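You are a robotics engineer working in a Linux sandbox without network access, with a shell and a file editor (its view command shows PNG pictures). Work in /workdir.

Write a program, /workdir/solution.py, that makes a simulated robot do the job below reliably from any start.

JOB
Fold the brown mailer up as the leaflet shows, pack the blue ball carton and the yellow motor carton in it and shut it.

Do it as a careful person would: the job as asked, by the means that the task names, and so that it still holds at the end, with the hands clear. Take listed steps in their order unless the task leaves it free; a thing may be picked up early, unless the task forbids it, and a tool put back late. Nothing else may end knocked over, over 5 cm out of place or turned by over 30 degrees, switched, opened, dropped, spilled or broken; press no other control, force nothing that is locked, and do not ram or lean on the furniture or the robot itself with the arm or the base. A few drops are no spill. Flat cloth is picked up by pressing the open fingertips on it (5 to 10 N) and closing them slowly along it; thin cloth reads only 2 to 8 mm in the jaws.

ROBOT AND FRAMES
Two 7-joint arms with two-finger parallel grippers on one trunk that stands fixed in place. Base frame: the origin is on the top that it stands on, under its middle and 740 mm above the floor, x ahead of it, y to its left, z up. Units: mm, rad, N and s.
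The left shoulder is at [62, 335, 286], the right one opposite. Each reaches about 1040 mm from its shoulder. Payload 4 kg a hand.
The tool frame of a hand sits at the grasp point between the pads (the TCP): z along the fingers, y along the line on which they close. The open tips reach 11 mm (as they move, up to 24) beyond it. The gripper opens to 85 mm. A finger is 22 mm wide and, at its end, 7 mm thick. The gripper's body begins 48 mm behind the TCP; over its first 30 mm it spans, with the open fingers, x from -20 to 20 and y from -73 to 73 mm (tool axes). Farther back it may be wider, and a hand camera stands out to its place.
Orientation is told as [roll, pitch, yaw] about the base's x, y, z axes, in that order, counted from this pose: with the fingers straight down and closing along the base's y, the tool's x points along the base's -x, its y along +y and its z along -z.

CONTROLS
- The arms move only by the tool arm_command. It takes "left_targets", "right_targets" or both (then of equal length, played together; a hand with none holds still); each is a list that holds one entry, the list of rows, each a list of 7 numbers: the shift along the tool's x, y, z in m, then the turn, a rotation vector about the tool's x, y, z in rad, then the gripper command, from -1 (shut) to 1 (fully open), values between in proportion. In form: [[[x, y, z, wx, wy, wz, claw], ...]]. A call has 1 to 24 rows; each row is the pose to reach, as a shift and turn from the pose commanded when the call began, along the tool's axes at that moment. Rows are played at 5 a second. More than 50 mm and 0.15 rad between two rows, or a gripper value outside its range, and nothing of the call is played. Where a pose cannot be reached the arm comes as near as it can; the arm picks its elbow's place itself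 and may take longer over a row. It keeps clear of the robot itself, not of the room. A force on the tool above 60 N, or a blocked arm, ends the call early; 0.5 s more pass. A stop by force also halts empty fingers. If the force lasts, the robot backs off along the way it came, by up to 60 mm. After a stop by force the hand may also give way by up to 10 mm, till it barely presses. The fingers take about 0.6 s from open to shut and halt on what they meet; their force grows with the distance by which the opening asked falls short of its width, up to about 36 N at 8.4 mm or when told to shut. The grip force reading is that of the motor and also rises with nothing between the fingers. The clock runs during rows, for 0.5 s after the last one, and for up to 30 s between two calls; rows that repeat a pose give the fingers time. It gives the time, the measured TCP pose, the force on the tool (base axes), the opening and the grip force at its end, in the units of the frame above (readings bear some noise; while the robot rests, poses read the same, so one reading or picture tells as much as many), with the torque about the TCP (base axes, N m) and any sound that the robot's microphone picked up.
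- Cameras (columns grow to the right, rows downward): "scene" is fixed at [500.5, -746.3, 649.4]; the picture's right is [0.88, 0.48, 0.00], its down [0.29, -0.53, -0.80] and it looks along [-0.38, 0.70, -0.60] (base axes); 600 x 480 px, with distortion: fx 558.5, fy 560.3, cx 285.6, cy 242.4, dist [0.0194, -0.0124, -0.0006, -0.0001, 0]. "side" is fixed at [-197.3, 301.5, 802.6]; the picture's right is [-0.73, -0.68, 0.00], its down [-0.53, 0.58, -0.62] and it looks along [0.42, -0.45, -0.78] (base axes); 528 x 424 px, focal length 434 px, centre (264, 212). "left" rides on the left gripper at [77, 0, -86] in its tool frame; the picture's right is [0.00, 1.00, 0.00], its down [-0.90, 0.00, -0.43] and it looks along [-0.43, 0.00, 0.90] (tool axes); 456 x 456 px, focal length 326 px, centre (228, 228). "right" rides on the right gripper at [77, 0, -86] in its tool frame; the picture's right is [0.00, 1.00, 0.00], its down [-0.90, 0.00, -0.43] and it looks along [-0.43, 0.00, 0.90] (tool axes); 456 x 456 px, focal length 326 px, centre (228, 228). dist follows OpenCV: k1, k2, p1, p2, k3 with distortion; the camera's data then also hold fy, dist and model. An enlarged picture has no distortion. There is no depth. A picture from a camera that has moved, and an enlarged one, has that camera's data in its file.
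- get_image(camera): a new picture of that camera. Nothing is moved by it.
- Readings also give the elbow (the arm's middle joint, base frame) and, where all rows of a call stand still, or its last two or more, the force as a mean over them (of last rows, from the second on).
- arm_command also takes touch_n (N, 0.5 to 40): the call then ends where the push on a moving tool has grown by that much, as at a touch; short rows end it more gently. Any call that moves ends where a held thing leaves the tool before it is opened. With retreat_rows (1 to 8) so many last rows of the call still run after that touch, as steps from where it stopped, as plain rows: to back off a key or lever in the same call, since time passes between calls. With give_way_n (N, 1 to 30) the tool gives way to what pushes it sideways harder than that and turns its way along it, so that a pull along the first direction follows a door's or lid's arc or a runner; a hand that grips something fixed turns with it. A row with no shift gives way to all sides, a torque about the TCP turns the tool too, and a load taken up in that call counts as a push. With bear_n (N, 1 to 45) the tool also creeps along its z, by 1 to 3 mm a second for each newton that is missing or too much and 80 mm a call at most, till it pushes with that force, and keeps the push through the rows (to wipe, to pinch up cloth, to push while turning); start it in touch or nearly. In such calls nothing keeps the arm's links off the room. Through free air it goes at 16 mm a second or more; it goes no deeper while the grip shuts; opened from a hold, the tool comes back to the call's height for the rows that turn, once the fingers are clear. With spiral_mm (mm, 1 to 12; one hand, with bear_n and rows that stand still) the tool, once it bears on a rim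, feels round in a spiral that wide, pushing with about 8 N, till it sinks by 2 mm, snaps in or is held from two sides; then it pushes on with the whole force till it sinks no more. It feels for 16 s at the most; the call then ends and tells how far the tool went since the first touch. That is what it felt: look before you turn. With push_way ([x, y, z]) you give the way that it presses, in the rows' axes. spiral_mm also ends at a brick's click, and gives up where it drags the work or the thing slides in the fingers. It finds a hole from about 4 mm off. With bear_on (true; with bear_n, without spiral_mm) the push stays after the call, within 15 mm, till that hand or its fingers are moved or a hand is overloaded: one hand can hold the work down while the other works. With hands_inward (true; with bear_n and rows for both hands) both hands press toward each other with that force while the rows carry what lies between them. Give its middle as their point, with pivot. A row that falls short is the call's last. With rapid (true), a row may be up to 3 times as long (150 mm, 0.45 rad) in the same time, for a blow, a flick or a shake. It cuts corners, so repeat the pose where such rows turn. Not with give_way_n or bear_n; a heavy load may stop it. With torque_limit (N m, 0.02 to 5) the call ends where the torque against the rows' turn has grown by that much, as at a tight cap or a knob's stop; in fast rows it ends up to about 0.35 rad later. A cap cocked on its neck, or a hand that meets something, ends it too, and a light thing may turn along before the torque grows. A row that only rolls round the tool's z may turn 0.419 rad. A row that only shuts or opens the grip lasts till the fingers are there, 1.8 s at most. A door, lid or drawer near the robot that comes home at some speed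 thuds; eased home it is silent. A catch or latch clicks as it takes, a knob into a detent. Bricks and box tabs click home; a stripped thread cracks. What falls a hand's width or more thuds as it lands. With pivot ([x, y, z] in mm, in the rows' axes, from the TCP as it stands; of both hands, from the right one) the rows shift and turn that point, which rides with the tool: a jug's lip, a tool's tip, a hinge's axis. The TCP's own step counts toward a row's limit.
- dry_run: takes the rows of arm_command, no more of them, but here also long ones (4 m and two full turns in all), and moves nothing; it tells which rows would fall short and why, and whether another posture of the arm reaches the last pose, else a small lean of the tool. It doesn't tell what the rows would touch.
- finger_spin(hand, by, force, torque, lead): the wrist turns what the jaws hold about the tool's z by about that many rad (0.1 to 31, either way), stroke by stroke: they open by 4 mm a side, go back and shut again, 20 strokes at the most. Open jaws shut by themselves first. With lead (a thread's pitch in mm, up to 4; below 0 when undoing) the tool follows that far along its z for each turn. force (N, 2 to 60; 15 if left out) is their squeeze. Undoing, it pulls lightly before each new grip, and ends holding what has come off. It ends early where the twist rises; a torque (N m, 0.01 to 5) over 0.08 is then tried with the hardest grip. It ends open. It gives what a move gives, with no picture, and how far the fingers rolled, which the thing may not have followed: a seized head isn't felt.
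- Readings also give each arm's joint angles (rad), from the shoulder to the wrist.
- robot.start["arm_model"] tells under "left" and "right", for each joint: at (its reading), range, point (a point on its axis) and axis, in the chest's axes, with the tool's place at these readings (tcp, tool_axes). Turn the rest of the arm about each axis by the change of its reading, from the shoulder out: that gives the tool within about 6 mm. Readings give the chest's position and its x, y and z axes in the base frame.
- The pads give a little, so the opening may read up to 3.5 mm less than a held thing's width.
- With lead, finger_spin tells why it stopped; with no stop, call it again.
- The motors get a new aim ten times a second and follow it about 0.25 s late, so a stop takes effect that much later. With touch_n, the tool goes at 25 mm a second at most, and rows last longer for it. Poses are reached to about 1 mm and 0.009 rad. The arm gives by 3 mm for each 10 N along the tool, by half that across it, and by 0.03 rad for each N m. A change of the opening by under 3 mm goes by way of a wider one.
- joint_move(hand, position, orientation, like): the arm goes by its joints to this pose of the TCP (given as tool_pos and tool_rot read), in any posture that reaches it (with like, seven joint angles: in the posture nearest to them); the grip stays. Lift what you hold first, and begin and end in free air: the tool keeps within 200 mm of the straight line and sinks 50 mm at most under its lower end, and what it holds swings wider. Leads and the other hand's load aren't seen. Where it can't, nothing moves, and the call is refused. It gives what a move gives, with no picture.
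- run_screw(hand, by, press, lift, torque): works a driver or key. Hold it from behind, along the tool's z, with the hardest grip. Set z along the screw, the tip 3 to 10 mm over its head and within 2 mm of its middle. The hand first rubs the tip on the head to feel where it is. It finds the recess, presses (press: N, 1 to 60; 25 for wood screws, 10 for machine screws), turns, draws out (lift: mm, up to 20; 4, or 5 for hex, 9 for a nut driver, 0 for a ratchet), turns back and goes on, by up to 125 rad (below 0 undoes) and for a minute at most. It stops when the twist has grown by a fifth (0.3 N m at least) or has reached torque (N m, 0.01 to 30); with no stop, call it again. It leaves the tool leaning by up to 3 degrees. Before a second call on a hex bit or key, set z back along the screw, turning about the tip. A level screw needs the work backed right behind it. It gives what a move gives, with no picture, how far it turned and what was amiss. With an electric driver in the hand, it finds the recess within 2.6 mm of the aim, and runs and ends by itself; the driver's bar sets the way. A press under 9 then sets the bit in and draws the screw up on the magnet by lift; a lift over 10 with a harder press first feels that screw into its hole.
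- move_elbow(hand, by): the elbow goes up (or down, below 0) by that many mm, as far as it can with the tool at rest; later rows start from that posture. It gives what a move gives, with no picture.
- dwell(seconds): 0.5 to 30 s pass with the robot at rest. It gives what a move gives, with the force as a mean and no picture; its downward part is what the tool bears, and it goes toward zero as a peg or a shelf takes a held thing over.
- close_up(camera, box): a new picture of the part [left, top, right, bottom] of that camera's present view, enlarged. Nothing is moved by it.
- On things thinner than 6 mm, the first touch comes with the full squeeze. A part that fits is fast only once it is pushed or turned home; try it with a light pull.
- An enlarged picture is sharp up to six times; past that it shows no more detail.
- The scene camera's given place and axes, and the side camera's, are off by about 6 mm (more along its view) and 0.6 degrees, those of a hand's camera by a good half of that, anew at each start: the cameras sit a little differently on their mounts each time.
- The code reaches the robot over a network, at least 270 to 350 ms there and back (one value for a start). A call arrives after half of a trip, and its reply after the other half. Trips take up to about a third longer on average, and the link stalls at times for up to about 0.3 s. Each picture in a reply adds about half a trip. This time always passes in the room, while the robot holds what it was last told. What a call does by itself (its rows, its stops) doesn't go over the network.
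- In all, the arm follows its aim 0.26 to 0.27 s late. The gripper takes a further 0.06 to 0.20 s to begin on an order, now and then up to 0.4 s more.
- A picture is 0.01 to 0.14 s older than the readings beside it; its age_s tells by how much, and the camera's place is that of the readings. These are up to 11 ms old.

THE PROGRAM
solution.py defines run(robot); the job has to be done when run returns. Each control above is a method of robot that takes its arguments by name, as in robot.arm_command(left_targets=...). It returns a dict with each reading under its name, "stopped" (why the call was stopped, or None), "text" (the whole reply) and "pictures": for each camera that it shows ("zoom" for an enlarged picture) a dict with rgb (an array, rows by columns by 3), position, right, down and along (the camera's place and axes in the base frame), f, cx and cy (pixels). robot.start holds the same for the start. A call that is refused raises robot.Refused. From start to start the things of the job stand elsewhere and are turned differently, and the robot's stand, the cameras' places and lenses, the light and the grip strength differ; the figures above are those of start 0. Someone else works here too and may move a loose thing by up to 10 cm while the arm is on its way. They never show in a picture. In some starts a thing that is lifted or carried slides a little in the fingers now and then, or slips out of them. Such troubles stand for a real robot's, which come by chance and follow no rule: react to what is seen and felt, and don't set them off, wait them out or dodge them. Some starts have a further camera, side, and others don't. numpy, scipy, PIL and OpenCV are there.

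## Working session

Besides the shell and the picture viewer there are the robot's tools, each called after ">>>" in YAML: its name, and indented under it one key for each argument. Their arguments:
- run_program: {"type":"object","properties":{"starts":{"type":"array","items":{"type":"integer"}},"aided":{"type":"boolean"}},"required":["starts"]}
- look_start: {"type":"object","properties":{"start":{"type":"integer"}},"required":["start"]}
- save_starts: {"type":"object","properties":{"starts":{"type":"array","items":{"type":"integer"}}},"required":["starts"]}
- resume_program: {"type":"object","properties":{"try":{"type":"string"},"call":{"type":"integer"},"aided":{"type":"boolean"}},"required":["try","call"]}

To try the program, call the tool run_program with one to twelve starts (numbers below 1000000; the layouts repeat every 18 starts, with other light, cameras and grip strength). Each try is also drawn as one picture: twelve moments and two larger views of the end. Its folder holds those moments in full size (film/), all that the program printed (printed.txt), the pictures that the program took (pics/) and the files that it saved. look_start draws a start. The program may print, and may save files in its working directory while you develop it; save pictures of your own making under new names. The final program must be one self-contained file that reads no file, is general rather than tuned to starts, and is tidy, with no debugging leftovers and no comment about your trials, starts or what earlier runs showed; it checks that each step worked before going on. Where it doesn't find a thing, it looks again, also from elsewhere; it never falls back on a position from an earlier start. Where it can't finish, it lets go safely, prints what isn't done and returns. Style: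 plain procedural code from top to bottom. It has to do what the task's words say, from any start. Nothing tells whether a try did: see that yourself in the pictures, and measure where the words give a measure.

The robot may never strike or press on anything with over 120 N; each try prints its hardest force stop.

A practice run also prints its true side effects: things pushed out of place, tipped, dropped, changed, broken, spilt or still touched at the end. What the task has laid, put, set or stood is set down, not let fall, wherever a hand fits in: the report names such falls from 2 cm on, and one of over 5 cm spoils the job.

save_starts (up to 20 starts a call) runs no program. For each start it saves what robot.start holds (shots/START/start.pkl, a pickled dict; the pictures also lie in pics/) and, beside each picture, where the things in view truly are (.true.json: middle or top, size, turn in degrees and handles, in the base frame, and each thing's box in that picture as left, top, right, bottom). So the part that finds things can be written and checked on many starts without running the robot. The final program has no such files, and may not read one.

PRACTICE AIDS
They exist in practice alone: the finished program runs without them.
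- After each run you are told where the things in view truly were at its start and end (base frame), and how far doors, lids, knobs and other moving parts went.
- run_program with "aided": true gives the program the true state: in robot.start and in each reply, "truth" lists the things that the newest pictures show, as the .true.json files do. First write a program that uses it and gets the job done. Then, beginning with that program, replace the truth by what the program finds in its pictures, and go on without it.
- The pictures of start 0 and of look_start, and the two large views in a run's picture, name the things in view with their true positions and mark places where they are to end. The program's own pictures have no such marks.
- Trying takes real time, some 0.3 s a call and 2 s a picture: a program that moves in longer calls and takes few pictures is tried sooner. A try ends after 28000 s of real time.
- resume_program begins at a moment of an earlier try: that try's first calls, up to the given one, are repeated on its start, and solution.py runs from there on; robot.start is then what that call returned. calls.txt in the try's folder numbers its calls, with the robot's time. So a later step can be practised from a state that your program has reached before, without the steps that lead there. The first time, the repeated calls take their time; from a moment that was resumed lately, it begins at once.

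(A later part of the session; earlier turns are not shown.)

```bash
cd /workdir && wc -l src/* && cat src/a_base.py src/b_motion.py
```

```text
  210 src/a_base.py
  126 src/b_motion.py
  365 src/c_plan.py
  164 src/d1_views.py
  185 src/d2_fit.py
  190 src/d3_look.py
  188 src/e_hold.py
  374 src/f_steps.py
  145 src/g_pack.py
   71 src/h_run.py
 2018 total
"""Folds the brown mailer, packs the two cartons in it and shuts it.

Lengths are in mm, angles in degrees and forces in N unless a name says otherwise.
The mailer's own frame has u along its long walls, v towards the lid and z up.
A place is (x, y, yaw) of that frame on the bench; a pose is (position, axes, opening) of a hand.
"""
from contextlib import suppress
from itertools import groupby, product
from types import SimpleNamespace

import cv2
import numpy as np
from scipy.sparse import coo_matrix
from scipy.sparse.csgraph import dijkstra
from scipy.spatial import cKDTree
from scipy.spatial.transform import Rotation

U, V, Z = np.eye(3)
HANDS = ('left', 'right')
SIDE = {'left': 1, 'right': -1}
OTHER = {'left': 'right', 'right': 'left'}
DOWN = np.diag([-1.0, 1.0, -1.0])       # the tool's axes at zero roll, pitch and yaw
UPPER_ARM, FOREARM, HAND_LENGTH = 421.0, 314.4, 309.5
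CORNER = np.array([-11.0, 0.0, 0.0])    # the fingertips' narrow edge, on the side away from the camera
CLEAR = 300.0                           # a hand at this height passes over everything on the bench
CARD = 3.0
CARTONS = {'blue': (72.0, 44.0, 17.0), 'yellow': (62.0, 36.0, 20.0)}
TRAY_FLOOR = 4.0
EASEL = (420.0, 195.0, 270.0)           # the leaflet's stand, whose face leans back by 26 degrees

S = SimpleNamespace()                   # what is known of the robot, the room and the mailer


class Failed(Exception):
    """A step did not come out as it should."""


class Blocked(Failed):
    """An arm could not go where it should."""


# ---------------------------------------------------------------- geometry

def vec(*values):
    return np.array(values, float)


def cos(deg):
    return np.cos(np.radians(deg))


def sin(deg):
    return np.sin(np.radians(deg))


def wrap(angle, half=180.0):
    return (angle + half) % (2 * half) - half


def dot(a, b):
    return np.einsum('...i,...i->...', a, b)


def length(v):
    return np.sqrt(dot(v, v))


def unit(v):
    v = np.asarray(v, float)
    return v / np.maximum(length(v), 1e-9)[..., None]


def rot(axis, deg):
    return cv2.Rodrigues(unit(axis) * np.radians(deg))[0]


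def heading(deg):
    return np.stack([cos(deg), sin(deg), 0 * cos(deg)], -1)


def bearing(v):
    return np.degrees(np.arctan2(v[..., 1], v[..., 0]))


def grid(*ranges):
    return np.stack(np.meshgrid(*ranges, indexing='ij'), -1).reshape(-1, len(ranges)).astype(float)


def axes(z, x):
    """Axes with this z, and with x as near to the one given as can be."""
    z = unit(z)
    x = unit(x - z * dot(x, z))
    return np.column_stack([x, np.cross(z, x), z])


def lean(deg, way, camera):
    """Axes of a hand that points down, its wrist leaning towards way and its camera facing camera."""
    return axes(-(cos(deg) * Z + sin(deg) * unit(way)), camera)


def tip_length(opening):
    """How far the fingertips reach beyond the grasp point."""
    return np.sqrt(57.5 ** 2 - (opening / 2 - 5.5) ** 2) - 33.2


def tips(point, R, opening=0.0, offset=(0, 0, 0)):
    """The pose that puts a spot of the fingertips, offset from their middle, at point."""
    return np.asarray(point, float) - R @ (vec(0, 0, tip_length(opening)) + offset), R, opening


def shifted(pose, shift):
    return pose[0] + shift, pose[1], pose[2]


def opened(pose, opening):
    return pose[0], pose[1], opening


def above(pose):
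    return shifted(pose, Z * max(0.0, CLEAR - pose[0][2]))


def frames(places):
    """Origins and axes of one place or of an array of places."""
    places = np.asarray(places, float)
    u, v = heading(places[..., 2]), heading(places[..., 2] + 90)
    return places * vec(1, 1, 0), np.stack([u, v, np.cross(u, v)], -1)


def placed(pose, place=None):
    """A pose in the mailer's frame, told in the base frame."""
    origin, M = frames(S.place if place is None else place)
    return origin + M @ pose[0], M @ pose[1], pose[2]


def spots(points, places):
    """Where points of a thing lie when it stands at these places."""
    origin, M = frames(places)
    return origin[..., None, :] + points @ np.swapaxes(M, -1, -2)


def apart(a, b):
    return length((a - b)[..., :2]) + 2 * np.abs(wrap((a - b)[..., 2]))


def unplaced(pose):
    origin, M = frames(S.place)
    return M.T @ (pose[0] - origin), M.T @ pose[1], pose[2]


# ---------------------------------------------------------------- the mailer

def rectangle(u0, u1, v0, v1):
    return [(u0, v0), (u1, v0), (u1, v1), (u0, v1)]


def make_panels():
    """Each panel's parent, a point on its crease, the crease's direction and its outline on the flat blank."""
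    panels = {
        'base': (None, (0, 0), (1, 0), rectangle(-93, 93, -54, 54)),
        'front': ('base', (0, -54), (-1, 0), rectangle(-90.2, 90.2, -114.5, -54)),
        'back': ('base', (0, 54), (1, 0), rectangle(-90.2, 90.2, 54, 115)),
        'lid': ('back', (0, 115), (1, 0), rectangle(-82.5, 82.5, 115, 219.3)),
        'flap': ('lid', (0, 219.3), (1, 0), [(-77.7, 219.3), (77.7, 219.3), (77.7, 254), (71, 268), (57, 274.3),
                                             (-57, 274.3), (-71, 268), (-77.7, 254)])}
    ear = [(90.2, 57), (136.5, 57), (139.7, 60), (139.7, 97), (114.5, 111), (90.2, 112.5)]
    wing = [(82.5, 117.5), (97, 122), (110, 130), (123, 145), (134, 162), (134, 194.5), (82.5, 212)]
    for s in (1, -1):
        for name, parent, crease, outline in (
                ('front ear', 'front', 90.2, [(u, -v) for u, v in ear]),
                ('back ear', 'back', 90.2, ear),
                ('outer', 'base', 93, rectangle(93, 154.3, -55.3, 55.3)),
                ('top', ('outer', s), 154.3, rectangle(154.3, 160.7, -51, 51)),
                ('inner', ('top', s), 160.7, [(160.7, -51), (219.5, -48), (219.5, 48), (160.7, 51)]),
                ('front tab', ('inner', s), 219.5, rectangle(219.5, 222.5, -37.5, -19)),
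                ('back tab', ('inner', s), 219.5, rectangle(219.5, 222.5, 19, 37.5)),
                ('wing', 'lid', 82.5, wing)):
            panels[name, s] = (parent, (s * crease, 0), (0, -s), [(s * u, v) for u, v in outline])
    return panels


PANELS = make_panels()
FLAT = dict.fromkeys(PANELS, 0.0)


def panel_frames(folds):
    """The turn and shift that take each panel from the flat blank to where these folds put it."""
    result = {}
    for name, (parent, point, way, _) in PANELS.items():
        R, t = result.get(parent, (np.eye(3), np.zeros(3)))
        Q, crease = rot(vec(*way, 0), folds.get(name, 0.0)), vec(*point, CARD / 2)
        result[name] = R @ Q, t + R @ (crease - Q @ crease)
    return result


def mailer_points(folds):
    """Points along the edges of all panels, in the mailer's frame."""
    points = []
    for name, (R, t) in panel_frames(folds).items():
        corners = np.array([(u, v, CARD / 2) for u, v in PANELS[name][3]]) @ R.T + t
        for a, b in zip(corners, np.roll(corners, 1, 0)):
            points.extend(np.linspace(a, b, int(length(b - a) / 40) + 1, endpoint=False))
    points = np.array(points)
    return points[np.unique(np.round(points / 14), axis=0, return_index=True)[1]]


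def swung(crease, outward, deg, radius):
    """A point on the outer face of a panel that has been folded up by deg."""
    return crease + radius * (cos(deg) * outward + sin(deg) * Z) + CARD / 2 * (sin(deg) * outward - cos(deg) * Z)


# ---------------------------------------------------------------- moving the arms

def call(control, **arguments):
    """Uses one of the robot's controls, and keeps its readings and the count of the clicks that it heard."""
    reply = getattr(S.robot, control)(**arguments)
    S.readings.update(reply)
    S.clicks += sum(line.count('click') for line in reply['text'].split('\n') if line.startswith('heard'))
    return reply


def width(hand):
    return S.readings[hand + '_grip_width']


def measured(hand):
    R = Rotation.from_euler('xyz', S.readings[hand + '_tool_rot']).as_matrix() @ DOWN
    return np.array(S.readings[hand + '_tool_pos'], float), R, S.aim[hand][2]


def between(a, b, step, turn):
    """Evenly spaced poses after a up to b, at most step (mm) and turn (rad) apart."""
    spin = Rotation.from_matrix(a[1].T @ b[1]).as_rotvec()
    count = int(max(length(b[0] - a[0]) / step, length(spin) / turn)) + 1
    return [(a[0] + (b[0] - a[0]) * t, a[1] @ Rotation.from_rotvec(spin * t).as_matrix(), a[2] + (b[2] - a[2]) * t)
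            for t in np.arange(1, count + 1) / count]


def clear_rows(hand, rows):
    """As many of these rows as an arm can follow before its elbow drifts close to a wall."""
    p, R = (np.array([[row[i] for row in [S.aim[hand]] + rows]]) for i in (0, 1))
    balls = follow(hand, np.array([S.readings[hand + '_joint angles']]), p, R)[1][0]
    room = edge_distance(balls[:, 1:4], S.walls).min(-1)
    return rows[:np.argmax(np.r_[room[1:] < min(105, room[0] - 3), True])]


def glide(hand, poses, step=45.0, turn=0.14, **options):
    """Moves a hand through poses in the base frame. Returns whether a touch ended the move."""
    rows = []
    for pose in poses:
        rows += between(rows[-1] if rows else S.aim[hand], pose, step, turn)
    while rows:
        if len(clear_rows(hand, rows[:24])) < len(rows[:4]):
            call('move_elbow', hand=hand, by=100)
        part, (p, R, _) = clear_rows(hand, rows[:24]), S.aim[hand]
        if not part:
            raise Blocked(f'the {hand} elbow is too close to a wall')
        targets = [[*map(float, R.T @ (q - p) / 1000), *map(float, Rotation.from_matrix(R.T @ Q).as_rotvec()),
                    float(np.clip(opening / 42.5 - 1, -1, 1))] for q, Q, opening in part]
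        stopped = call('arm_command', **{hand + '_targets': [targets]}, **options)['stopped'] or ''
        S.aim[hand] = part[-1]
        now = measured(hand)
        astray = length(now[0] - part[-1][0]) > 22 or np.trace(now[1].T @ part[-1][1]) < 2.97
        if stopped or astray or 'bear_n' in options:
            S.aim[hand] = now
        if 'left the tool' in stopped:
            if hand == S.carrier:
                raise Failed('the carton has slipped out of the fingers')
            rest = rows[min(int(np.argmin([length(row[0] - now[0]) for row in part])) + 1, len(rows) - 1):]
            rows = between(now, rest[0], step, turn) + rest[1:]
        elif stopped and 'touch_n' in options:
            return True
        elif stopped or (astray and 'bear_n' not in options):
            raise Blocked(f'the {hand} hand did not get through' + (f' ({stopped})' if stopped else ''))
        else:
            rows = rows[len(part):]
    return False


def work(hand, poses, step=45.0, turn=0.14, **options):
    """Moves a hand through poses in the mailer's frame."""
    return glide(hand, [placed(pose) for pose in poses], step, turn, **options)


def press(hand, force, rows, shift=0.0, **options):
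    """A hand that touches something presses straight down on it for so many rows, and then moves by shift."""
    poses = [S.aim[hand]] * rows + [shifted(S.aim[hand], shift)]
    glide(hand, poses, step=7, bear_n=force, push_way=(S.aim[hand][1].T @ -Z).tolist(), **options)


def set_grip(hand, opening):
    glide(hand, [opened(S.aim[hand], opening)])


def wait(seconds):
    call('dwell', seconds=seconds)


def rise(hand):
    """Takes a hand straight up until it is above everything on the bench, or as far as that way is free."""
    if S.aim[hand][0][2] < CLEAR - 30:
        with suppress(Blocked):
            glide(hand, [above(S.aim[hand])])
        S.aim[hand] = measured(hand)


def swing_to(hand, pose, swivel):
    """Goes to a pose in free air by the joints, with the elbow swung as planned."""
    goal = np.clip(posture(hand, pose[0], pose[1], swivel)[0], -3.05, 3.05)
    for tries in range(3):
        with suppress(S.robot.Refused):
            for p, R, like in detours(hand, goal)[tries] + [(pose[0], pose[1], goal)]:
                reply = call('joint_move', hand=hand, position=p.tolist(), like=like.tolist(),
                             orientation=Rotation.from_matrix(R @ DOWN).as_euler('xyz').tolist())
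                S.aim[hand] = measured(hand)
                if reply['stopped']:
                    raise Blocked(f'the {hand} arm was stopped on its way ({reply["stopped"]})')
            return
    glide(hand, [opened(pose, S.aim[hand][2])])


def travel(hand, pose, swivel=0.0):
    """Goes up, over everything and straight down to a pose in the base frame."""
    rise(hand)
    swing_to(hand, above(pose), swivel)
    if pose[0][2] < CLEAR or abs(pose[2] - S.aim[hand][2]) > 1:
        glide(hand, [opened(S.aim[hand], pose[2]), pose, pose])


def lead(hand, poses, step):
    """Moves a hand that holds something through many poses, and undoes the elbow's drift to one side on the way."""
    for first in range(0, len(poses), 3):
        glide(hand, poses[first:first + 3], step)
        p, R, _ = measured(hand)
        if length(S.readings[hand + '_elbow'] - posture(hand, p, R, 0.0)[1]) > 75:
            call('move_elbow', hand=hand, by=100)
```

```bash
cd /workdir && cat src/d3_look.py
```

```text
# ---------------------------------------------------------------- looking

def regions(mask, size):
    """The connected parts of a mask that are at least size cells wide, as masks over its flattened cells."""
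    kernel = cv2.getStructuringElement(cv2.MORPH_ELLIPSE, (size, size))
    count, labels = cv2.connectedComponents(cv2.morphologyEx(mask.astype(np.uint8), cv2.MORPH_OPEN, kernel))
    return [labels.ravel() == label for label in range(1, count)]


def straight_side(cells, turns):
    """The one of these bearings towards which a patch of cells has its longest straight side."""
    out = cells @ heading(turns).T
    return turns[np.argmax((out > np.quantile(out, 0.999, axis=0) - 30).sum(0))]


def easel_block(cells, front):
    """The leaflet's stand, from the cells that it covers or hides. It faces the bench's front, more or less."""
    way = heading(straight_side(cells, front + np.arange(-35, 35.1, 1)))
    foot, along = np.quantile(cells @ way, 0.999) + 8, np.cross(Z, way)
    edge = cells[cells @ way > foot - 45] @ along
    spare = max(EASEL[0] - np.ptp(edge), 10)
    return (np.array([cos(26) * way + sin(26) * Z, -way, along, -along]),
            vec(cos(26) * foot, EASEL[1] + 15 - foot, edge.max() + spare, spare - edge.min()), EASEL[2])


def map_bench(views):
    """Finds the bench's edges, the walls and what else stands on the bench, by the colour round the blank."""
    shape = (181, 221)
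    cells = grid(np.linspace(-800, 1000, shape[0]), np.linspace(-1100, 1100, shape[1]), [0])
    blank = covered(vec(*S.place[:2], 5000), cells, posed('mailer', S.place, {}))
    away = 10 * cv2.distanceTransform((~blank).reshape(shape).astype(np.uint8), cv2.DIST_L2, 5).ravel()
    shown, bare, wooden, red = np.zeros((4, len(cells)))
    for name in {view.name for view in views}:
        own, sight = [view for view in views if view.name == name], 1100 if name in HANDS else 1700
        visible = np.array([seen(view, cells) & (length(cells - view.eye) < sight) for view in own])
        tints = np.array([read(cv2.blur(view.tint, (5, 5)), pixels(view, cells)) for view in own])
        beside = tints[visible & (away > 15) & (away < 80)]
        if len(beside) > 100:
            tints -= np.median(beside[beside.sum(-1) < np.median(beside.sum(-1)) + 0.02], 0)
            shown += visible.sum(0)
            bare += (visible & (np.abs(tints) < vec(0.03, 0.04)).all(-1)).sum(0)
            wooden += (visible & (tints.sum(-1) > 0.4)).sum(0)
            red += (visible & coloured(tints, 'tray')).sum(0)
    bare = (bare > 0.3 * shown) & ~blank
    top = cells[max(regions((bare | (away < 15)).reshape(shape), 5), key=np.sum) & bare]
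    front = straight_side(top, S.place[2] - 90 + np.arange(-55, 55.1, 0.5))
    S.edges = [(way, np.quantile(top @ way, 0.999) + 3) for way in heading(front + vec(0, 90, 180, 270))]
    S.walls, S.blocks, stand = S.edges[1:], {}, np.zeros((0, 3))
    wood = cells[(wooden > 0.5 * shown) & (edge_distance(cells, S.edges[::2]) > 0)]
    beyond = [np.sum(np.abs(edge_distance(wood, [edge]) + 110) < 90) for edge in S.edges[1::2]]
    if max(beyond) >= 20:
        way, offset = S.walls.pop(2 * np.argmax(beyond))
        S.blocks['things on the next table'] = -way[None], vec(-offset - 172), 12.0
    taken = (shown > 0) & ~bare & (away > 15) & (edge_distance(cells, S.edges) > 10)
    for k, part in enumerate(sorted(regions(taken.reshape(shape), 9), key=np.sum, reverse=True)):
        if np.mean(red[part] > 0.5 * shown[part]) > 0.25:
            S.blocks[k] = make_block(cells[part], 25)
        elif len(stand) and cKDTree(stand).query(cells[part])[0].min() > 150:
            S.blocks[k] = make_block(cells[part], EASEL[2])
        else:
            stand = np.vstack([stand, cells[part]])
            S.blocks['leaflet'] = easel_block(stand, front)


def fixed_views():
    return [take_view(name) for name in S.mounts if name not in HANDS]


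def survey():
    """Finds the flat blank, measures the cameras' seats against it and maps the bench."""
    views = fixed_views() + [take_view(hand) for hand in HANDS]
    found = search(views, 'mailer')
    if found and found.share > 0.2:
        S.place = found.place
    first = min(HANDS, key=lambda hand: length(S.aim[hand][0][:2] - S.place[:2]))
    home = above(S.aim[first])
    views = pan(first) + fixed_views()
    swing_to(first, home, 0.0)
    views += pan(OTHER[first]) + fixed_views()
    found = search([view for view in views if view.name in HANDS], 'mailer')
    if found:
        found = fit(views, 'mailer', found.place, {}, {}, (25, 18, 12, 8, 5, 4, 3), tuple(S.mounts))
    if not found or found.share < 0.6:
        raise Failed('the flat blank was not found')
    S.place, S.folds = found.place, dict(FLAT)
    map_bench(views)
    S.cartons = {name: found.place for name in CARTONS for found in [search(views, name)] if found}


def views_of(points):
    """Pictures of the fixed cameras and of the hands' cameras that have some of these points in view."""
    return fixed_views() + [take_view(hand) for hand in HANDS if share_seen(hand, measured(hand), points) > 0.15]


def fold_leeway():
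    """How far each fold that can move may have moved since it was last seen."""
    leeway = {name: 6.0 for name in ('front', 'back', 'lid', 'flap')}
    for s in (1, -1):
        leeway['wing', s] = 6.0
        if s not in S.locked:
            leeway.update({('front ear', s): 6.0, ('back ear', s): 6.0, ('outer', s): 3.0, ('inner', s): 3.0})
    return {name: slack if abs(S.folds[name]) > 5 else 1.5 for name, slack in leeway.items()}


def positions(name):
    """The ways in which a fold may stand. A side wall's three folds go together."""
    if name[0] != 'outer':
        return [{name: angle} for angle in range(0, 121, 10)]
    return [dict(zip((name, ('top', name[1]), ('inner', name[1])), angles))
            for angles in ((0, 0, 0), (20, 0, 0), (40, 0, 0), (45, 25, 35), (50, 40, 60), (70, 50, 70), (90, 85, 95))]


def match_mailer(views, unsure):
    """Fits the mailer to the pictures: where it was, else round about. The unsure folds may stand at any angle."""
    found = fit(views, 'mailer', S.place, S.folds, fold_leeway(), (10, 6, 4))
    if found.share < 0.85:
        wider = fit(views, 'mailer', S.place, S.folds, fold_leeway(), (30, 20, 14, 10, 6, 4))
        if wider.share > found.share + 0.05:
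            found = wider
    if found.share < 0.6:
        around = S.place + grid(range(-132, 133, 12), range(-132, 133, 12), range(-42, 43, 6))
        ranked = rank(views, 'mailer', around, S.folds, 9)
        other = best_fit(views, 'mailer', ranked, S.folds, fold_leeway(), (14, 9, 6, 4))
        if other.share > found.share + 0.15:
            found = other

    def merit(change):
        good, count = agreement(views, 'mailer', found.place, {**found.folds, **change})
        return 1.15 * good - count

    for name in unsure:
        change = max(positions(name), key=merit)
        if merit(change) > merit({}) + 8:
            leeway = {**fold_leeway(), name: 10.0}
            found = fit(views, 'mailer', found.place, {**found.folds, **change}, leeway, (8, 5, 4))
    return found


def look(unsure=(), quick=False):
    """Finds how the mailer lies now. Unless quick, a free hand goes to look too in case of doubt or surprise."""
    views = views_of(spots(mailer_points(S.folds), S.place))
    for tries in range(3):
        found = match_mailer(views, unsure)
        surprise = found.share < 0.7 or any(abs(found.folds[name] - S.folds[name]) > 20 for name in unsure)
        if found.share > (0.5 if quick else 0.6):
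            if found.doubt < 1.5 or apart(found.place, S.place) > 3 * found.doubt:
                S.place = found.place
            if quick or tries == 2 or (found.doubt < 1.5 and not surprise):
                S.folds = found.folds
                return
        if quick or tries == 2:
            break
        views = views + go_and_see(spots(mailer_points(S.folds), S.place), views)
    if not quick:
        raise Failed('the mailer was not found, or does not look as it should')


def folded(name):
    return S.folds[name] > (50 if name == 'front' else 60)


def confirm(expected, tolerance=25):
    """Checks in pictures that these folds stand about as expected."""
    S.folds.update(expected)
    look(list(expected))
    if any(S.folds[name] < angle - tolerance for name, angle in expected.items()):
        raise Failed('a fold has sprung back')


def find_carton(name):
    """The place of a carton, seen by a hand's camera from nearby."""
    views = []
    for tries in range(4):
        guess = S.cartons.get(name, S.place)
        points = spots(grid((-40, 0, 40), (-30, 30), [20]), guess)
        if tries == 0:
            views = views_of(points)
        elif tries < 3 or name in S.cartons:
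            views += go_and_see(points, views)
        found = search(views, name)
        if found and found.share > 0.35:
            S.cartons[name] = found.place
            near = [view for view in views if view.name in HANDS and length(view.eye - points.mean(0)) < 560]
            found = fit(near, name, found.place, {}, {}, (8, 5, 4)) if near else None
            if found and found.share > 0.45 and found.doubt < 5:
                S.cartons[name] = found.place
                return found.place
    raise Failed(f'the {name} carton was not found')
```

```bash
cd /workdir && cat src/c_plan.py
```

```text
# ---------------------------------------------------------------- choosing where and how to work

def shoulder(hand):
    return vec(60, 330 * SIDE[hand], 286)


def posture(hand, p, R, swivel):
    """Joint angles (rad), elbow and wrist for arrays of poses; swivel swings the elbow outward."""
    g, along = SIDE[hand], R[..., 2]
    wrist = p - HAND_LENGTH * along
    span = length(wrist - shoulder(hand))[..., None]
    line = (wrist - shoulder(hand)) / span
    top = unit(Z - line * line[..., 2:])
    part = np.clip((UPPER_ARM ** 2 - FOREARM ** 2 + span ** 2) / (2 * span), -420, 420)
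    out = top * cos(swivel) + g * np.cross(top, line) * sin(swivel)
    elbow = shoulder(hand) + line * part + out * np.sqrt(UPPER_ARM ** 2 - part ** 2)
    upper, fore = unit(elbow - shoulder(hand)), unit(wrist - elbow)
    forward = np.where(dot(upper[..., :2], line[..., :2]) < 0, -1, 1)
    q1 = np.arctan2(upper[..., 1] * forward, upper[..., 0] * forward)
    level, hinge = heading(np.degrees(q1) + 90), unit(np.cross(upper, fore))
    q3 = np.arctan2(-dot(hinge, np.cross(level, upper)), dot(hinge, level))
    below = np.cross(hinge, fore)
    bend = np.where(dot(along, below) < 0, -1, 1)
    q5 = np.arctan2(dot(along, hinge) * bend, dot(along, below) * bend)
    carried = below - (dot(below, along) / (1.0001 + dot(fore, along)))[..., None] * (fore + along)
    twist = np.arctan2(-dot(R[..., 0], np.cross(along, carried)), -dot(R[..., 0], carried))
    joints = [-g * q1, forward * np.arccos(upper[..., 2]), g * q3, np.arccos(np.clip(dot(upper, fore), -1, 1)),
              g * q5, bend * np.arccos(np.clip(dot(along, fore), -1, 1)), g * (twist - q5)]
    return np.stack(joints, -1), elbow, wrist


LINK_RADII = vec(60, 65, 55, 55, 55, 50, 50, 45, 35, 20)


def arm_points(hand, p, R, elbow, wrist):
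    """Middles of the balls, with LINK_RADII, that stand for an arm from its upper part to its fingertips."""
    along = R[..., 2]
    return np.stack([(shoulder(hand) + elbow) / 2, elbow, (2 * elbow + wrist) / 3, (elbow + 2 * wrist) / 3, wrist,
                     p - 230 * along, p - 150 * along, p - 75 * along, p - 100 * along + 70 * R[..., 0],
                     p + 5 * along], -2)


def arm_now(hand):
    p, R, _ = measured(hand)
    return arm_points(hand, p, R, np.array(S.readings[hand + '_elbow'], float), p - HAND_LENGTH * R[..., 2])


def arm_at(hand, joints):
    """For an array of joint angles (rad): the tool's places and axes, the arm's balls and how the joints move them."""
    model, R, t = S.model[hand], np.eye(3), np.tile(S.readings['chest position'], (len(joints), 1))
    points, spins = [], []
    for angle, at, point, axis in zip(joints.T, model['at'], model['point'], model['axis']):
        points.append(R @ point + t)
        R = R @ Rotation.from_rotvec(np.outer(angle - at, axis)).as_matrix()
        spins.append(R @ axis)
        t = points[-1] - R @ point
    p, R = R @ model['tcp'] + t, R @ np.transpose(model['tool_axes'])
    slopes = np.dstack([np.cross(spins, p - points) / 1000, spins]).swapaxes(0, 1)
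    return p, R, arm_points(hand, p, R, points[3], points[5]), slopes


def follow(hand, joints, p, R):
    """Joint angles and balls along several paths of rows. The elbow drifts so that the joints move the least."""
    history = []
    at, now, balls, slopes = arm_at(hand, joints)
    for goal, turned in zip(p.swapaxes(0, 1), R.swapaxes(0, 1)):
        for parts in range(int(max(length(goal - at).max() / 40, np.abs(turned - now).max() / 0.1)) + 1, 0, -1):
            miss = np.hstack([(goal - at) / 1000, Rotation.from_matrix(turned @ now.swapaxes(1, 2)).as_rotvec()])
            change = np.linalg.solve(slopes @ slopes.swapaxes(1, 2) + 1e-4 * np.eye(7), slopes @ miss[..., None])
            joints = joints + change[..., 0] / parts
            at, now, balls, slopes = arm_at(hand, joints)
        history.append((joints, balls))
    return [np.stack(part, 1) for part in zip(*history)]


def make_block(points, height):
    """An upright block of this height round these points: its sides' outward ways and offsets, and its height."""
    corners = cv2.approxPolyDP(cv2.convexHull(points[:, :2].astype(np.float32)), 8, True)[:, 0]
    ways = heading(np.r_[bearing(np.roll(corners, -1, 0) - corners) - 90, 0, 90, 180, 270])
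    return ways, (points @ ways.T).max(0), height


def block_distance(points, ways, offsets, height):
    return np.maximum((points @ ways.T - offsets).max(-1), points[..., 2] - height)


def edge_distance(points, edges):
    """How far points lie within some of the bench's edges, each given as its outward way and its offset."""
    return np.min([offset - points @ way for way, offset in edges], 0)


def post_distance(points, x, y, radius, height):
    return np.maximum(np.hypot(points[..., 0] - x, points[..., 1] - y) - radius, points[..., 2] - height)


def from_pole(points):
    """How far points lie ahead of the axis of the robot's mast, which leans back."""
    return points[..., 0] + np.interp(points[..., 2], (110, 720), (5, 155))


def mast_distance(points):
    """How far points lie from the robot's mast and its foot."""
    x, y, z = np.moveaxis(points, -1, 0)
    plate = np.sqrt((x - np.clip(x, -80, 45)) ** 2 + y ** 2 + (z - 105) ** 2) - 40
    pole = np.hypot(from_pole(points), y) - np.interp(z, (720, 790), (22, 60))
    return np.minimum(np.minimum(plate, pole), post_distance(points, 0, 0, 55, 80))


def arm_room(hand, points):
    """The least gap between an arm and the room, the robot's feet and the mast, round which it may not reach."""
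    gaps = [mast_distance(points) - vec(5, 25, 30, 25, 15, 10, 5, 5, 5, 5),
            post_distance(points, 60, -330 * SIDE[hand], 70, 360),
            edge_distance(points, S.walls) - vec(-200, 75, 45, 20, 10, 10, 10, 10, 10, 10)]
    gaps += [block_distance(points, *block) for block in S.blocks.values()]
    own = post_distance(points[..., 5:, :], 60, 330 * SIDE[hand], 60, 350) - LINK_RADII[5:]
    behind = np.unwrap(np.arctan2(points[..., 1] * SIDE[hand], from_pole(points))).max(-1) > 3.3
    return np.minimum((np.min(gaps, 0) - LINK_RADII).min(-1), own.min(-1)) - 100 * behind


def arms_gap(a, b, count=10):
    """The least gap between the first count balls of two arms; a and b are arrays of (..., poses, balls, 3)."""
    a, b = a[..., :, None, :count, None, :], b[..., None, :, None, :count, :]
    return (length(a - b) - LINK_RADII[:count, None] - LINK_RADII[:count]).min((-1, -2, -3, -4))


def detours(hand, goal):
    """The stops on the three clearest ways by the joints to a posture. The straight way has none."""
    start, (low, high) = vec(*S.readings[hand + '_joint angles']), np.transpose(S.model[hand]['range'])
    scatter = np.random.default_rng(0).normal(size=(300, 7)) * np.linspace(0, 0.8, 300)[:, None]
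    stops = np.clip((start + goal) / 2 + scatter, low + 0.03, high - 0.03)
    stops[:, 1] = np.clip(stops[:, 1], -1.2, 1.2)
    paths = np.vstack([np.linspace(start, stops, 8, endpoint=False), np.linspace(stops, goal, 9)])
    p, R, balls = (part.reshape(17, 300, *part.shape[1:]) for part in arm_at(hand, paths.reshape(-1, 7))[:3])
    mailer = spots(mailer_points(S.folds), S.place)
    room = np.min([arm_room(hand, balls), arms_gap(balls[:, :, None], arm_now(OTHER[hand])[None]) - 15,
                   (block_distance(balls, *make_block(mailer, mailer[:, 2].max())) - LINK_RADII).min(-1),
                   p[..., 2] - p[[0, -1], 0, 2].min() + 60], 0)
    toll = 1 + (np.maximum(0, 15 - room) / 7) ** 2
    cost = ((toll[1:] + toll[:-1]) / 2 * np.abs(np.diff(paths, axis=0)).max(-1)).sum(0) + 0.7 * scatter.any(-1)
    return [[(p[8, k], R[8, k], stops[k])] if k else [] for k in np.argsort(cost)[:3]]


def ease(hand, p, R, swivels=(0, -20, 20), drift=False):
    """How far (about in mm) an arm stays from its limits along each of several paths, given as (paths, poses, ...).

    Returns that margin, the swivel that gives it and the arm's balls."""
    best = None
    for swivel in swivels:
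        q, elbow, wrist = posture(hand, p, R, swivel)
        span, points = length(wrist - shoulder(hand)), arm_points(hand, p, R, elbow, wrist)
        if drift:
            q, points = follow(hand, q[:, 0], p, R)
        twist = np.unwrap(q[..., 4] + q[..., 6], axis=-1)
        roll = np.abs(twist - q[..., 4] * np.minimum(1, np.abs(q[..., 5]) / 0.5))
        margin = np.min([span - 252, 730 - span, (2.02 - np.abs(q[..., 5])) * 250, (2.95 - roll) * 100,
                         (3.0 - np.abs(q[..., 0])) * 100, arm_room(hand, points)], 0).min(-1)
        margin = np.minimum(margin, 45) - 0.2 * abs(swivel)
        if best is None:
            best = margin, np.full(margin.shape, float(swivel)), points
        better = margin > best[0]
        best = (np.where(better, margin, best[0]), np.where(better, swivel, best[1]),
                np.where(better[:, None, None, None], points, best[2]))
    return best


def ease_at(hand, poses, places, **options):
    """The same for a path in the mailer's frame at each of several places."""
    origin, M = frames(places)
    p, R = np.array([pose[0] for pose in poses]), np.array([pose[1] for pose in poses])
    return ease(hand, origin[:, None] + p @ M.transpose(0, 2, 1), M[:, None] @ R, **options)


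def ease_of(hand, paths, **options):
    """The same for several paths of one length in the base frame."""
    return ease(hand, np.array([[pose[0] for pose in path] for path in paths]),
                np.array([[pose[1] for pose in path] for path in paths]), **options)


def points_room(points, places):
    """The least gap round these points of the mailer at these places. What lies flat slides under the robot's feet."""
    if len(places) > 2000:
        return np.concatenate([points_room(points, part) for part in np.array_split(places, 2)])
    every = spots(points, places)
    gaps = [(edge_distance(every, S.walls) - 10).min(-1)]
    gaps += [(block_distance(every, *block) - 5).min(-1) for block in S.blocks.values()]
    standing = every[:, points[:, 2] > 6]
    if standing.size:
        gaps += [post_distance(standing, 60, 330 * s, 55, 300).min(-1) for s in (1, -1)]
        gaps += [mast_distance(standing).min(-1)]
    return np.min(gaps, 0)


def swept(*changes):
    """The points that the mailer passes through as its folds change in these ways."""
    now = mailer_points(S.folds)
    points = np.vstack([mailer_points({**S.folds, **change}) for change in changes])
    return points[length(points[:, None] - now).min(1) > 3]


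def support(points, places):
    """How far these points of the mailer lie within the bench."""
    return edge_distance(spots(np.array(points, float), places), S.edges).min(-1)


def weight_centre():
    """The centre of the mailer's weight in its own frame, folded as it is now."""
    centres, areas = [], []
    for name, (R, t) in panel_frames(S.folds).items():
        outline = np.array(PANELS[name][3], np.float32)
        centres.append(R @ vec(*outline.mean(0), 0) + t)
        areas.append(cv2.contourArea(outline))
    return np.average(centres, 0, areas)


def footing(places):
    """The margin with which the mailer, folded as it is now, stands on the bench and clear of all else."""
    margin = support([weight_centre(), np.zeros(3)], places) - 15
    near = margin > -60
    if near.any():
        margin[near] = np.minimum(margin[near], points_room(mailer_points(S.folds), places[near]))
    return margin


def spread(count, most):
    """At most so many of the numbers below count, evenly spread."""
    return np.unique(np.linspace(0, count - 1, most).round().astype(int))


def sample(path):
    """A few poses that stand for a path and for the way down to it."""
    return [above(path[0])] + [path[i] for i in spread(len(path), 5)]


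def way_of(side=0, on_bench=((0, 0, 0),), moving=np.zeros((1, 3)), workers=HANDS, **parts):
    """A way to do a step: for each of its parts, the paths to pick from. The holder does those named hold.

    The points on_bench need the bench under them, and the moving ones need room."""
    return SimpleNamespace(side=side, on_bench=on_bench, moving=moving, workers=workers, parts=parts)


def worth(margin):
    """What a margin is worth in effort: nothing more beyond 35 mm, and much less as it gets tight."""
    return np.minimum(margin, 35) - np.maximum(0, 15 - margin) ** 2 / 4


def choose(ways, places, effort):
    """Picks the way to do a step together with the hands and the place for it, given the effort of getting there."""
    plans = []
    for way, worker in ((way, worker) for way in ways for worker in way.workers):
        hands = {name: OTHER[worker] if name.startswith('hold') else worker for name in way.parts}
        room = points_room(way.moving, places)
        margin = np.min([support(way.on_bench, places) + 15, room + 5, 3 * room + 5], 0).clip(None, 45)
        for place in S.shunned:
            margin[apart(places, place) < 70] -= 45
        for name, paths in way.parts.items():
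            live = margin >= min(-10, margin.max())
            margin[live] = np.minimum(margin[live], np.max(
                [screen(hands[name], sample(path), places[live]) for path in paths.values()], 0))
        best = np.argsort(effort - worth(margin))[:40]
        plans.append(detailed(way, hands, places[best], margin[best], effort[best]))
    return max(plans, key=lambda plan: plan.score)


def detailed(way, hands, places, margin, effort):
    """Picks the path and the elbow's swivel for each part of a way at each of a few places, and then the place."""
    keys, swivels, arms, each = {}, {}, {}, np.arange(len(places))
    for name in sorted(way.parts, key=lambda name: name.startswith('hold')):
        options = way.parts[name]
        room, swivel, balls = map(np.array, zip(*(ease_at(hands[name], [above(path[0])] + path, places, drift=True)
                                                  for path in options.values())))
        balls = balls[:, :, spread(balls.shape[2], 11)]
        for other in (arms[part][:, 1:] for part in arms if hands[part] != hands[name]):
            room = np.min([room, arms_gap(balls[:, :, 1:], other, 7) + 15, arms_gap(balls[:, :, 1:], other, 5) - 15], 0)
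        held = np.array([[(hands[name], key) == (S.holder, S.grip)] for key in options])
        best = np.argmax(np.minimum(room, 30) + 10 * held + room / 1000, 0)
        keys[name], swivels[name], arms[name] = [list(options)[i] for i in best], swivel[best, each], balls[best, each]
        margin = np.minimum(margin, room[best, each])
    k = np.argmax(worth(margin) - effort)
    key, swivel, balls = ({name: picked[name][k] for name in way.parts} for picked in (keys, swivels, arms))
    return SimpleNamespace(side=way.side, place=places[k], margin=margin[k], score=worth(margin[k]) - effort[k],
                           hand=hands, key=key, swivel=swivel, balls=balls,
                           path={name: way.parts[name][key[name]] for name in key})


def screen(hand, poses, places, **options):
    """The margin of a path at many places, worked out in full only where the wrist is within reach."""
    span = length(spots(np.array([p - HAND_LENGTH * R[:, 2] for p, R, _ in poses]), places) - shoulder(hand))
    margin = np.minimum(span - 252, 730 - span).min(-1)
    near = margin > -10
    if near.any():
        margin[near] = ease_at(hand, poses, places[near], **options)[0]
    return margin


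def explore(start, spacing, room, grips, held):
    """Charts the cheapest ways to take a thing from start to the places of a lattice, changing grips where needed.

    room tells the thing's own margin at places, and grips holds a few poses for each pair of a hand and a grip.
    The chart has a layer of nodes for each of these pairs, after one for the thing that nobody holds."""
    step = vec(spacing, spacing, spacing / 2)
    cells = grid(*(np.arange((low - at) // spacing, (high - at) // spacing + 1)
                   for at, low, high in zip(start, (-200, -780), (680, 780))), np.arange(360 / step[2]))
    margin = room(start + cells * step)
    free = margin > min(-5, room(start[None])[0] - 3)
    cells, margin = cells[free], margin[free]
    places, count, first = start + cells * step, len(cells), np.argmin(length(cells))
    pairs = cKDTree(cells + vec(100, 100, 0), boxsize=(200, 200, 360 / step[2])).query_pairs(1.8, output_type='ndarray')
    span = length(wrap(places[pairs[:, 0]] - places[pairs[:, 1]]) * vec(1, 1, 1.6)) / 50
    links, layers = [], [None, *grips]
    for layer, (hand, key) in enumerate(grips, 1):
        gap = screen(hand, grips[hand, key], places, swivels=(0,))
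        if (hand, key) == held:
            gap[first] = max(gap[first], 10)
        toll = 1 + (np.maximum(0, 22 - np.minimum(gap, margin)) / 9) ** 2 + 5 * np.maximum(0, -5 - gap)
        usable = gap > -16
        twist = posture(hand, *placed(grips[hand, key][-1], places)[:2], 0.0)[0][:, 4::2].sum(-1)
        linked, nodes = usable[pairs].all(-1) & (np.ptp(twist[pairs], axis=-1) < 2), np.flatnonzero(usable)
        links += [np.column_stack([pairs[linked] + layer * count, span[linked] * toll[pairs[linked]].mean(-1)]),
                  np.column_stack([nodes, nodes + layer * count, 4 + toll[nodes]])]
    a, b, price = np.vstack(links).T
    graph = coo_matrix((price, (a.astype(int), b.astype(int))), shape=(count * len(layers),) * 2)
    cost, before = dijkstra(graph, False, first + count * (layers.index(held) if held in layers else 0), True)
    return SimpleNamespace(places=places, layers=layers, cost=cost.reshape(-1, count), before=before)


def legs_to(chart, goal, wish):
    """The charted way to the place nearest to goal, as pairs of a grip and its places.

    It ends in the wished grip if that costs little more."""
    count, k = len(chart.places), np.argmin(apart(chart.places, goal))
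    layer = chart.layers.index(wish) if wish in chart.layers else 0
    nodes, legs = [k + count * layer * (chart.cost[layer, k] < chart.cost[0, k] + 5)], []
    while chart.before[nodes[-1]] >= 0:
        nodes.append(chart.before[nodes[-1]])
    for layer, part in groupby(nodes[::-1], lambda node: node // count):
        places = chart.places[np.array(list(part)) % count]
        places[:, 2] = np.unwrap(places[:, 2], period=360)
        places[1:-1] = (places[:-2] + 2 * places[1:-1] + places[2:]) / 4
        if len(places) > 1:
            legs.append((chart.layers[layer], places))
    return legs


def park(hand, avoid):
    """Takes an idle hand to where it is clear of the other arm's balls in avoid."""
    if S.aim[hand][0][2] > CLEAR - 30 and arms_gap(arm_now(hand)[None], avoid) > 90:
        return
    poses = []
    for turn in range(-30, 91, 15):
        way = heading(SIDE[hand] * turn)
        for radius, height, tilt in ((300, 340, 0), (420, 340, 0), (480, 480, 35), (480, 800, 80)):
            p = shoulder(hand) * vec(1, 1, 0) + way * radius + Z * height
            poses.append((p, lean(tilt, -way, way + Z), S.aim[hand][2]))
    margin, swivel, balls = ease_of(hand, [[pose] for pose in poses])
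    margin = np.minimum(margin, np.minimum(arms_gap(balls, avoid) - 60, 40))
    i = np.argmax(margin - np.array([length(pose[0] - S.aim[hand][0]) for pose in poses]) / 40)
    travel(hand, poses[i], swivel[i])


def stand_clear():
    """Takes both hands away from the mailer."""
    column = spots(np.linspace(400 * Z, 100 * Z, len(LINK_RADII)), S.place)
    for hand in HANDS:
        park(hand, np.array([column, arm_now(OTHER[hand])]))
```

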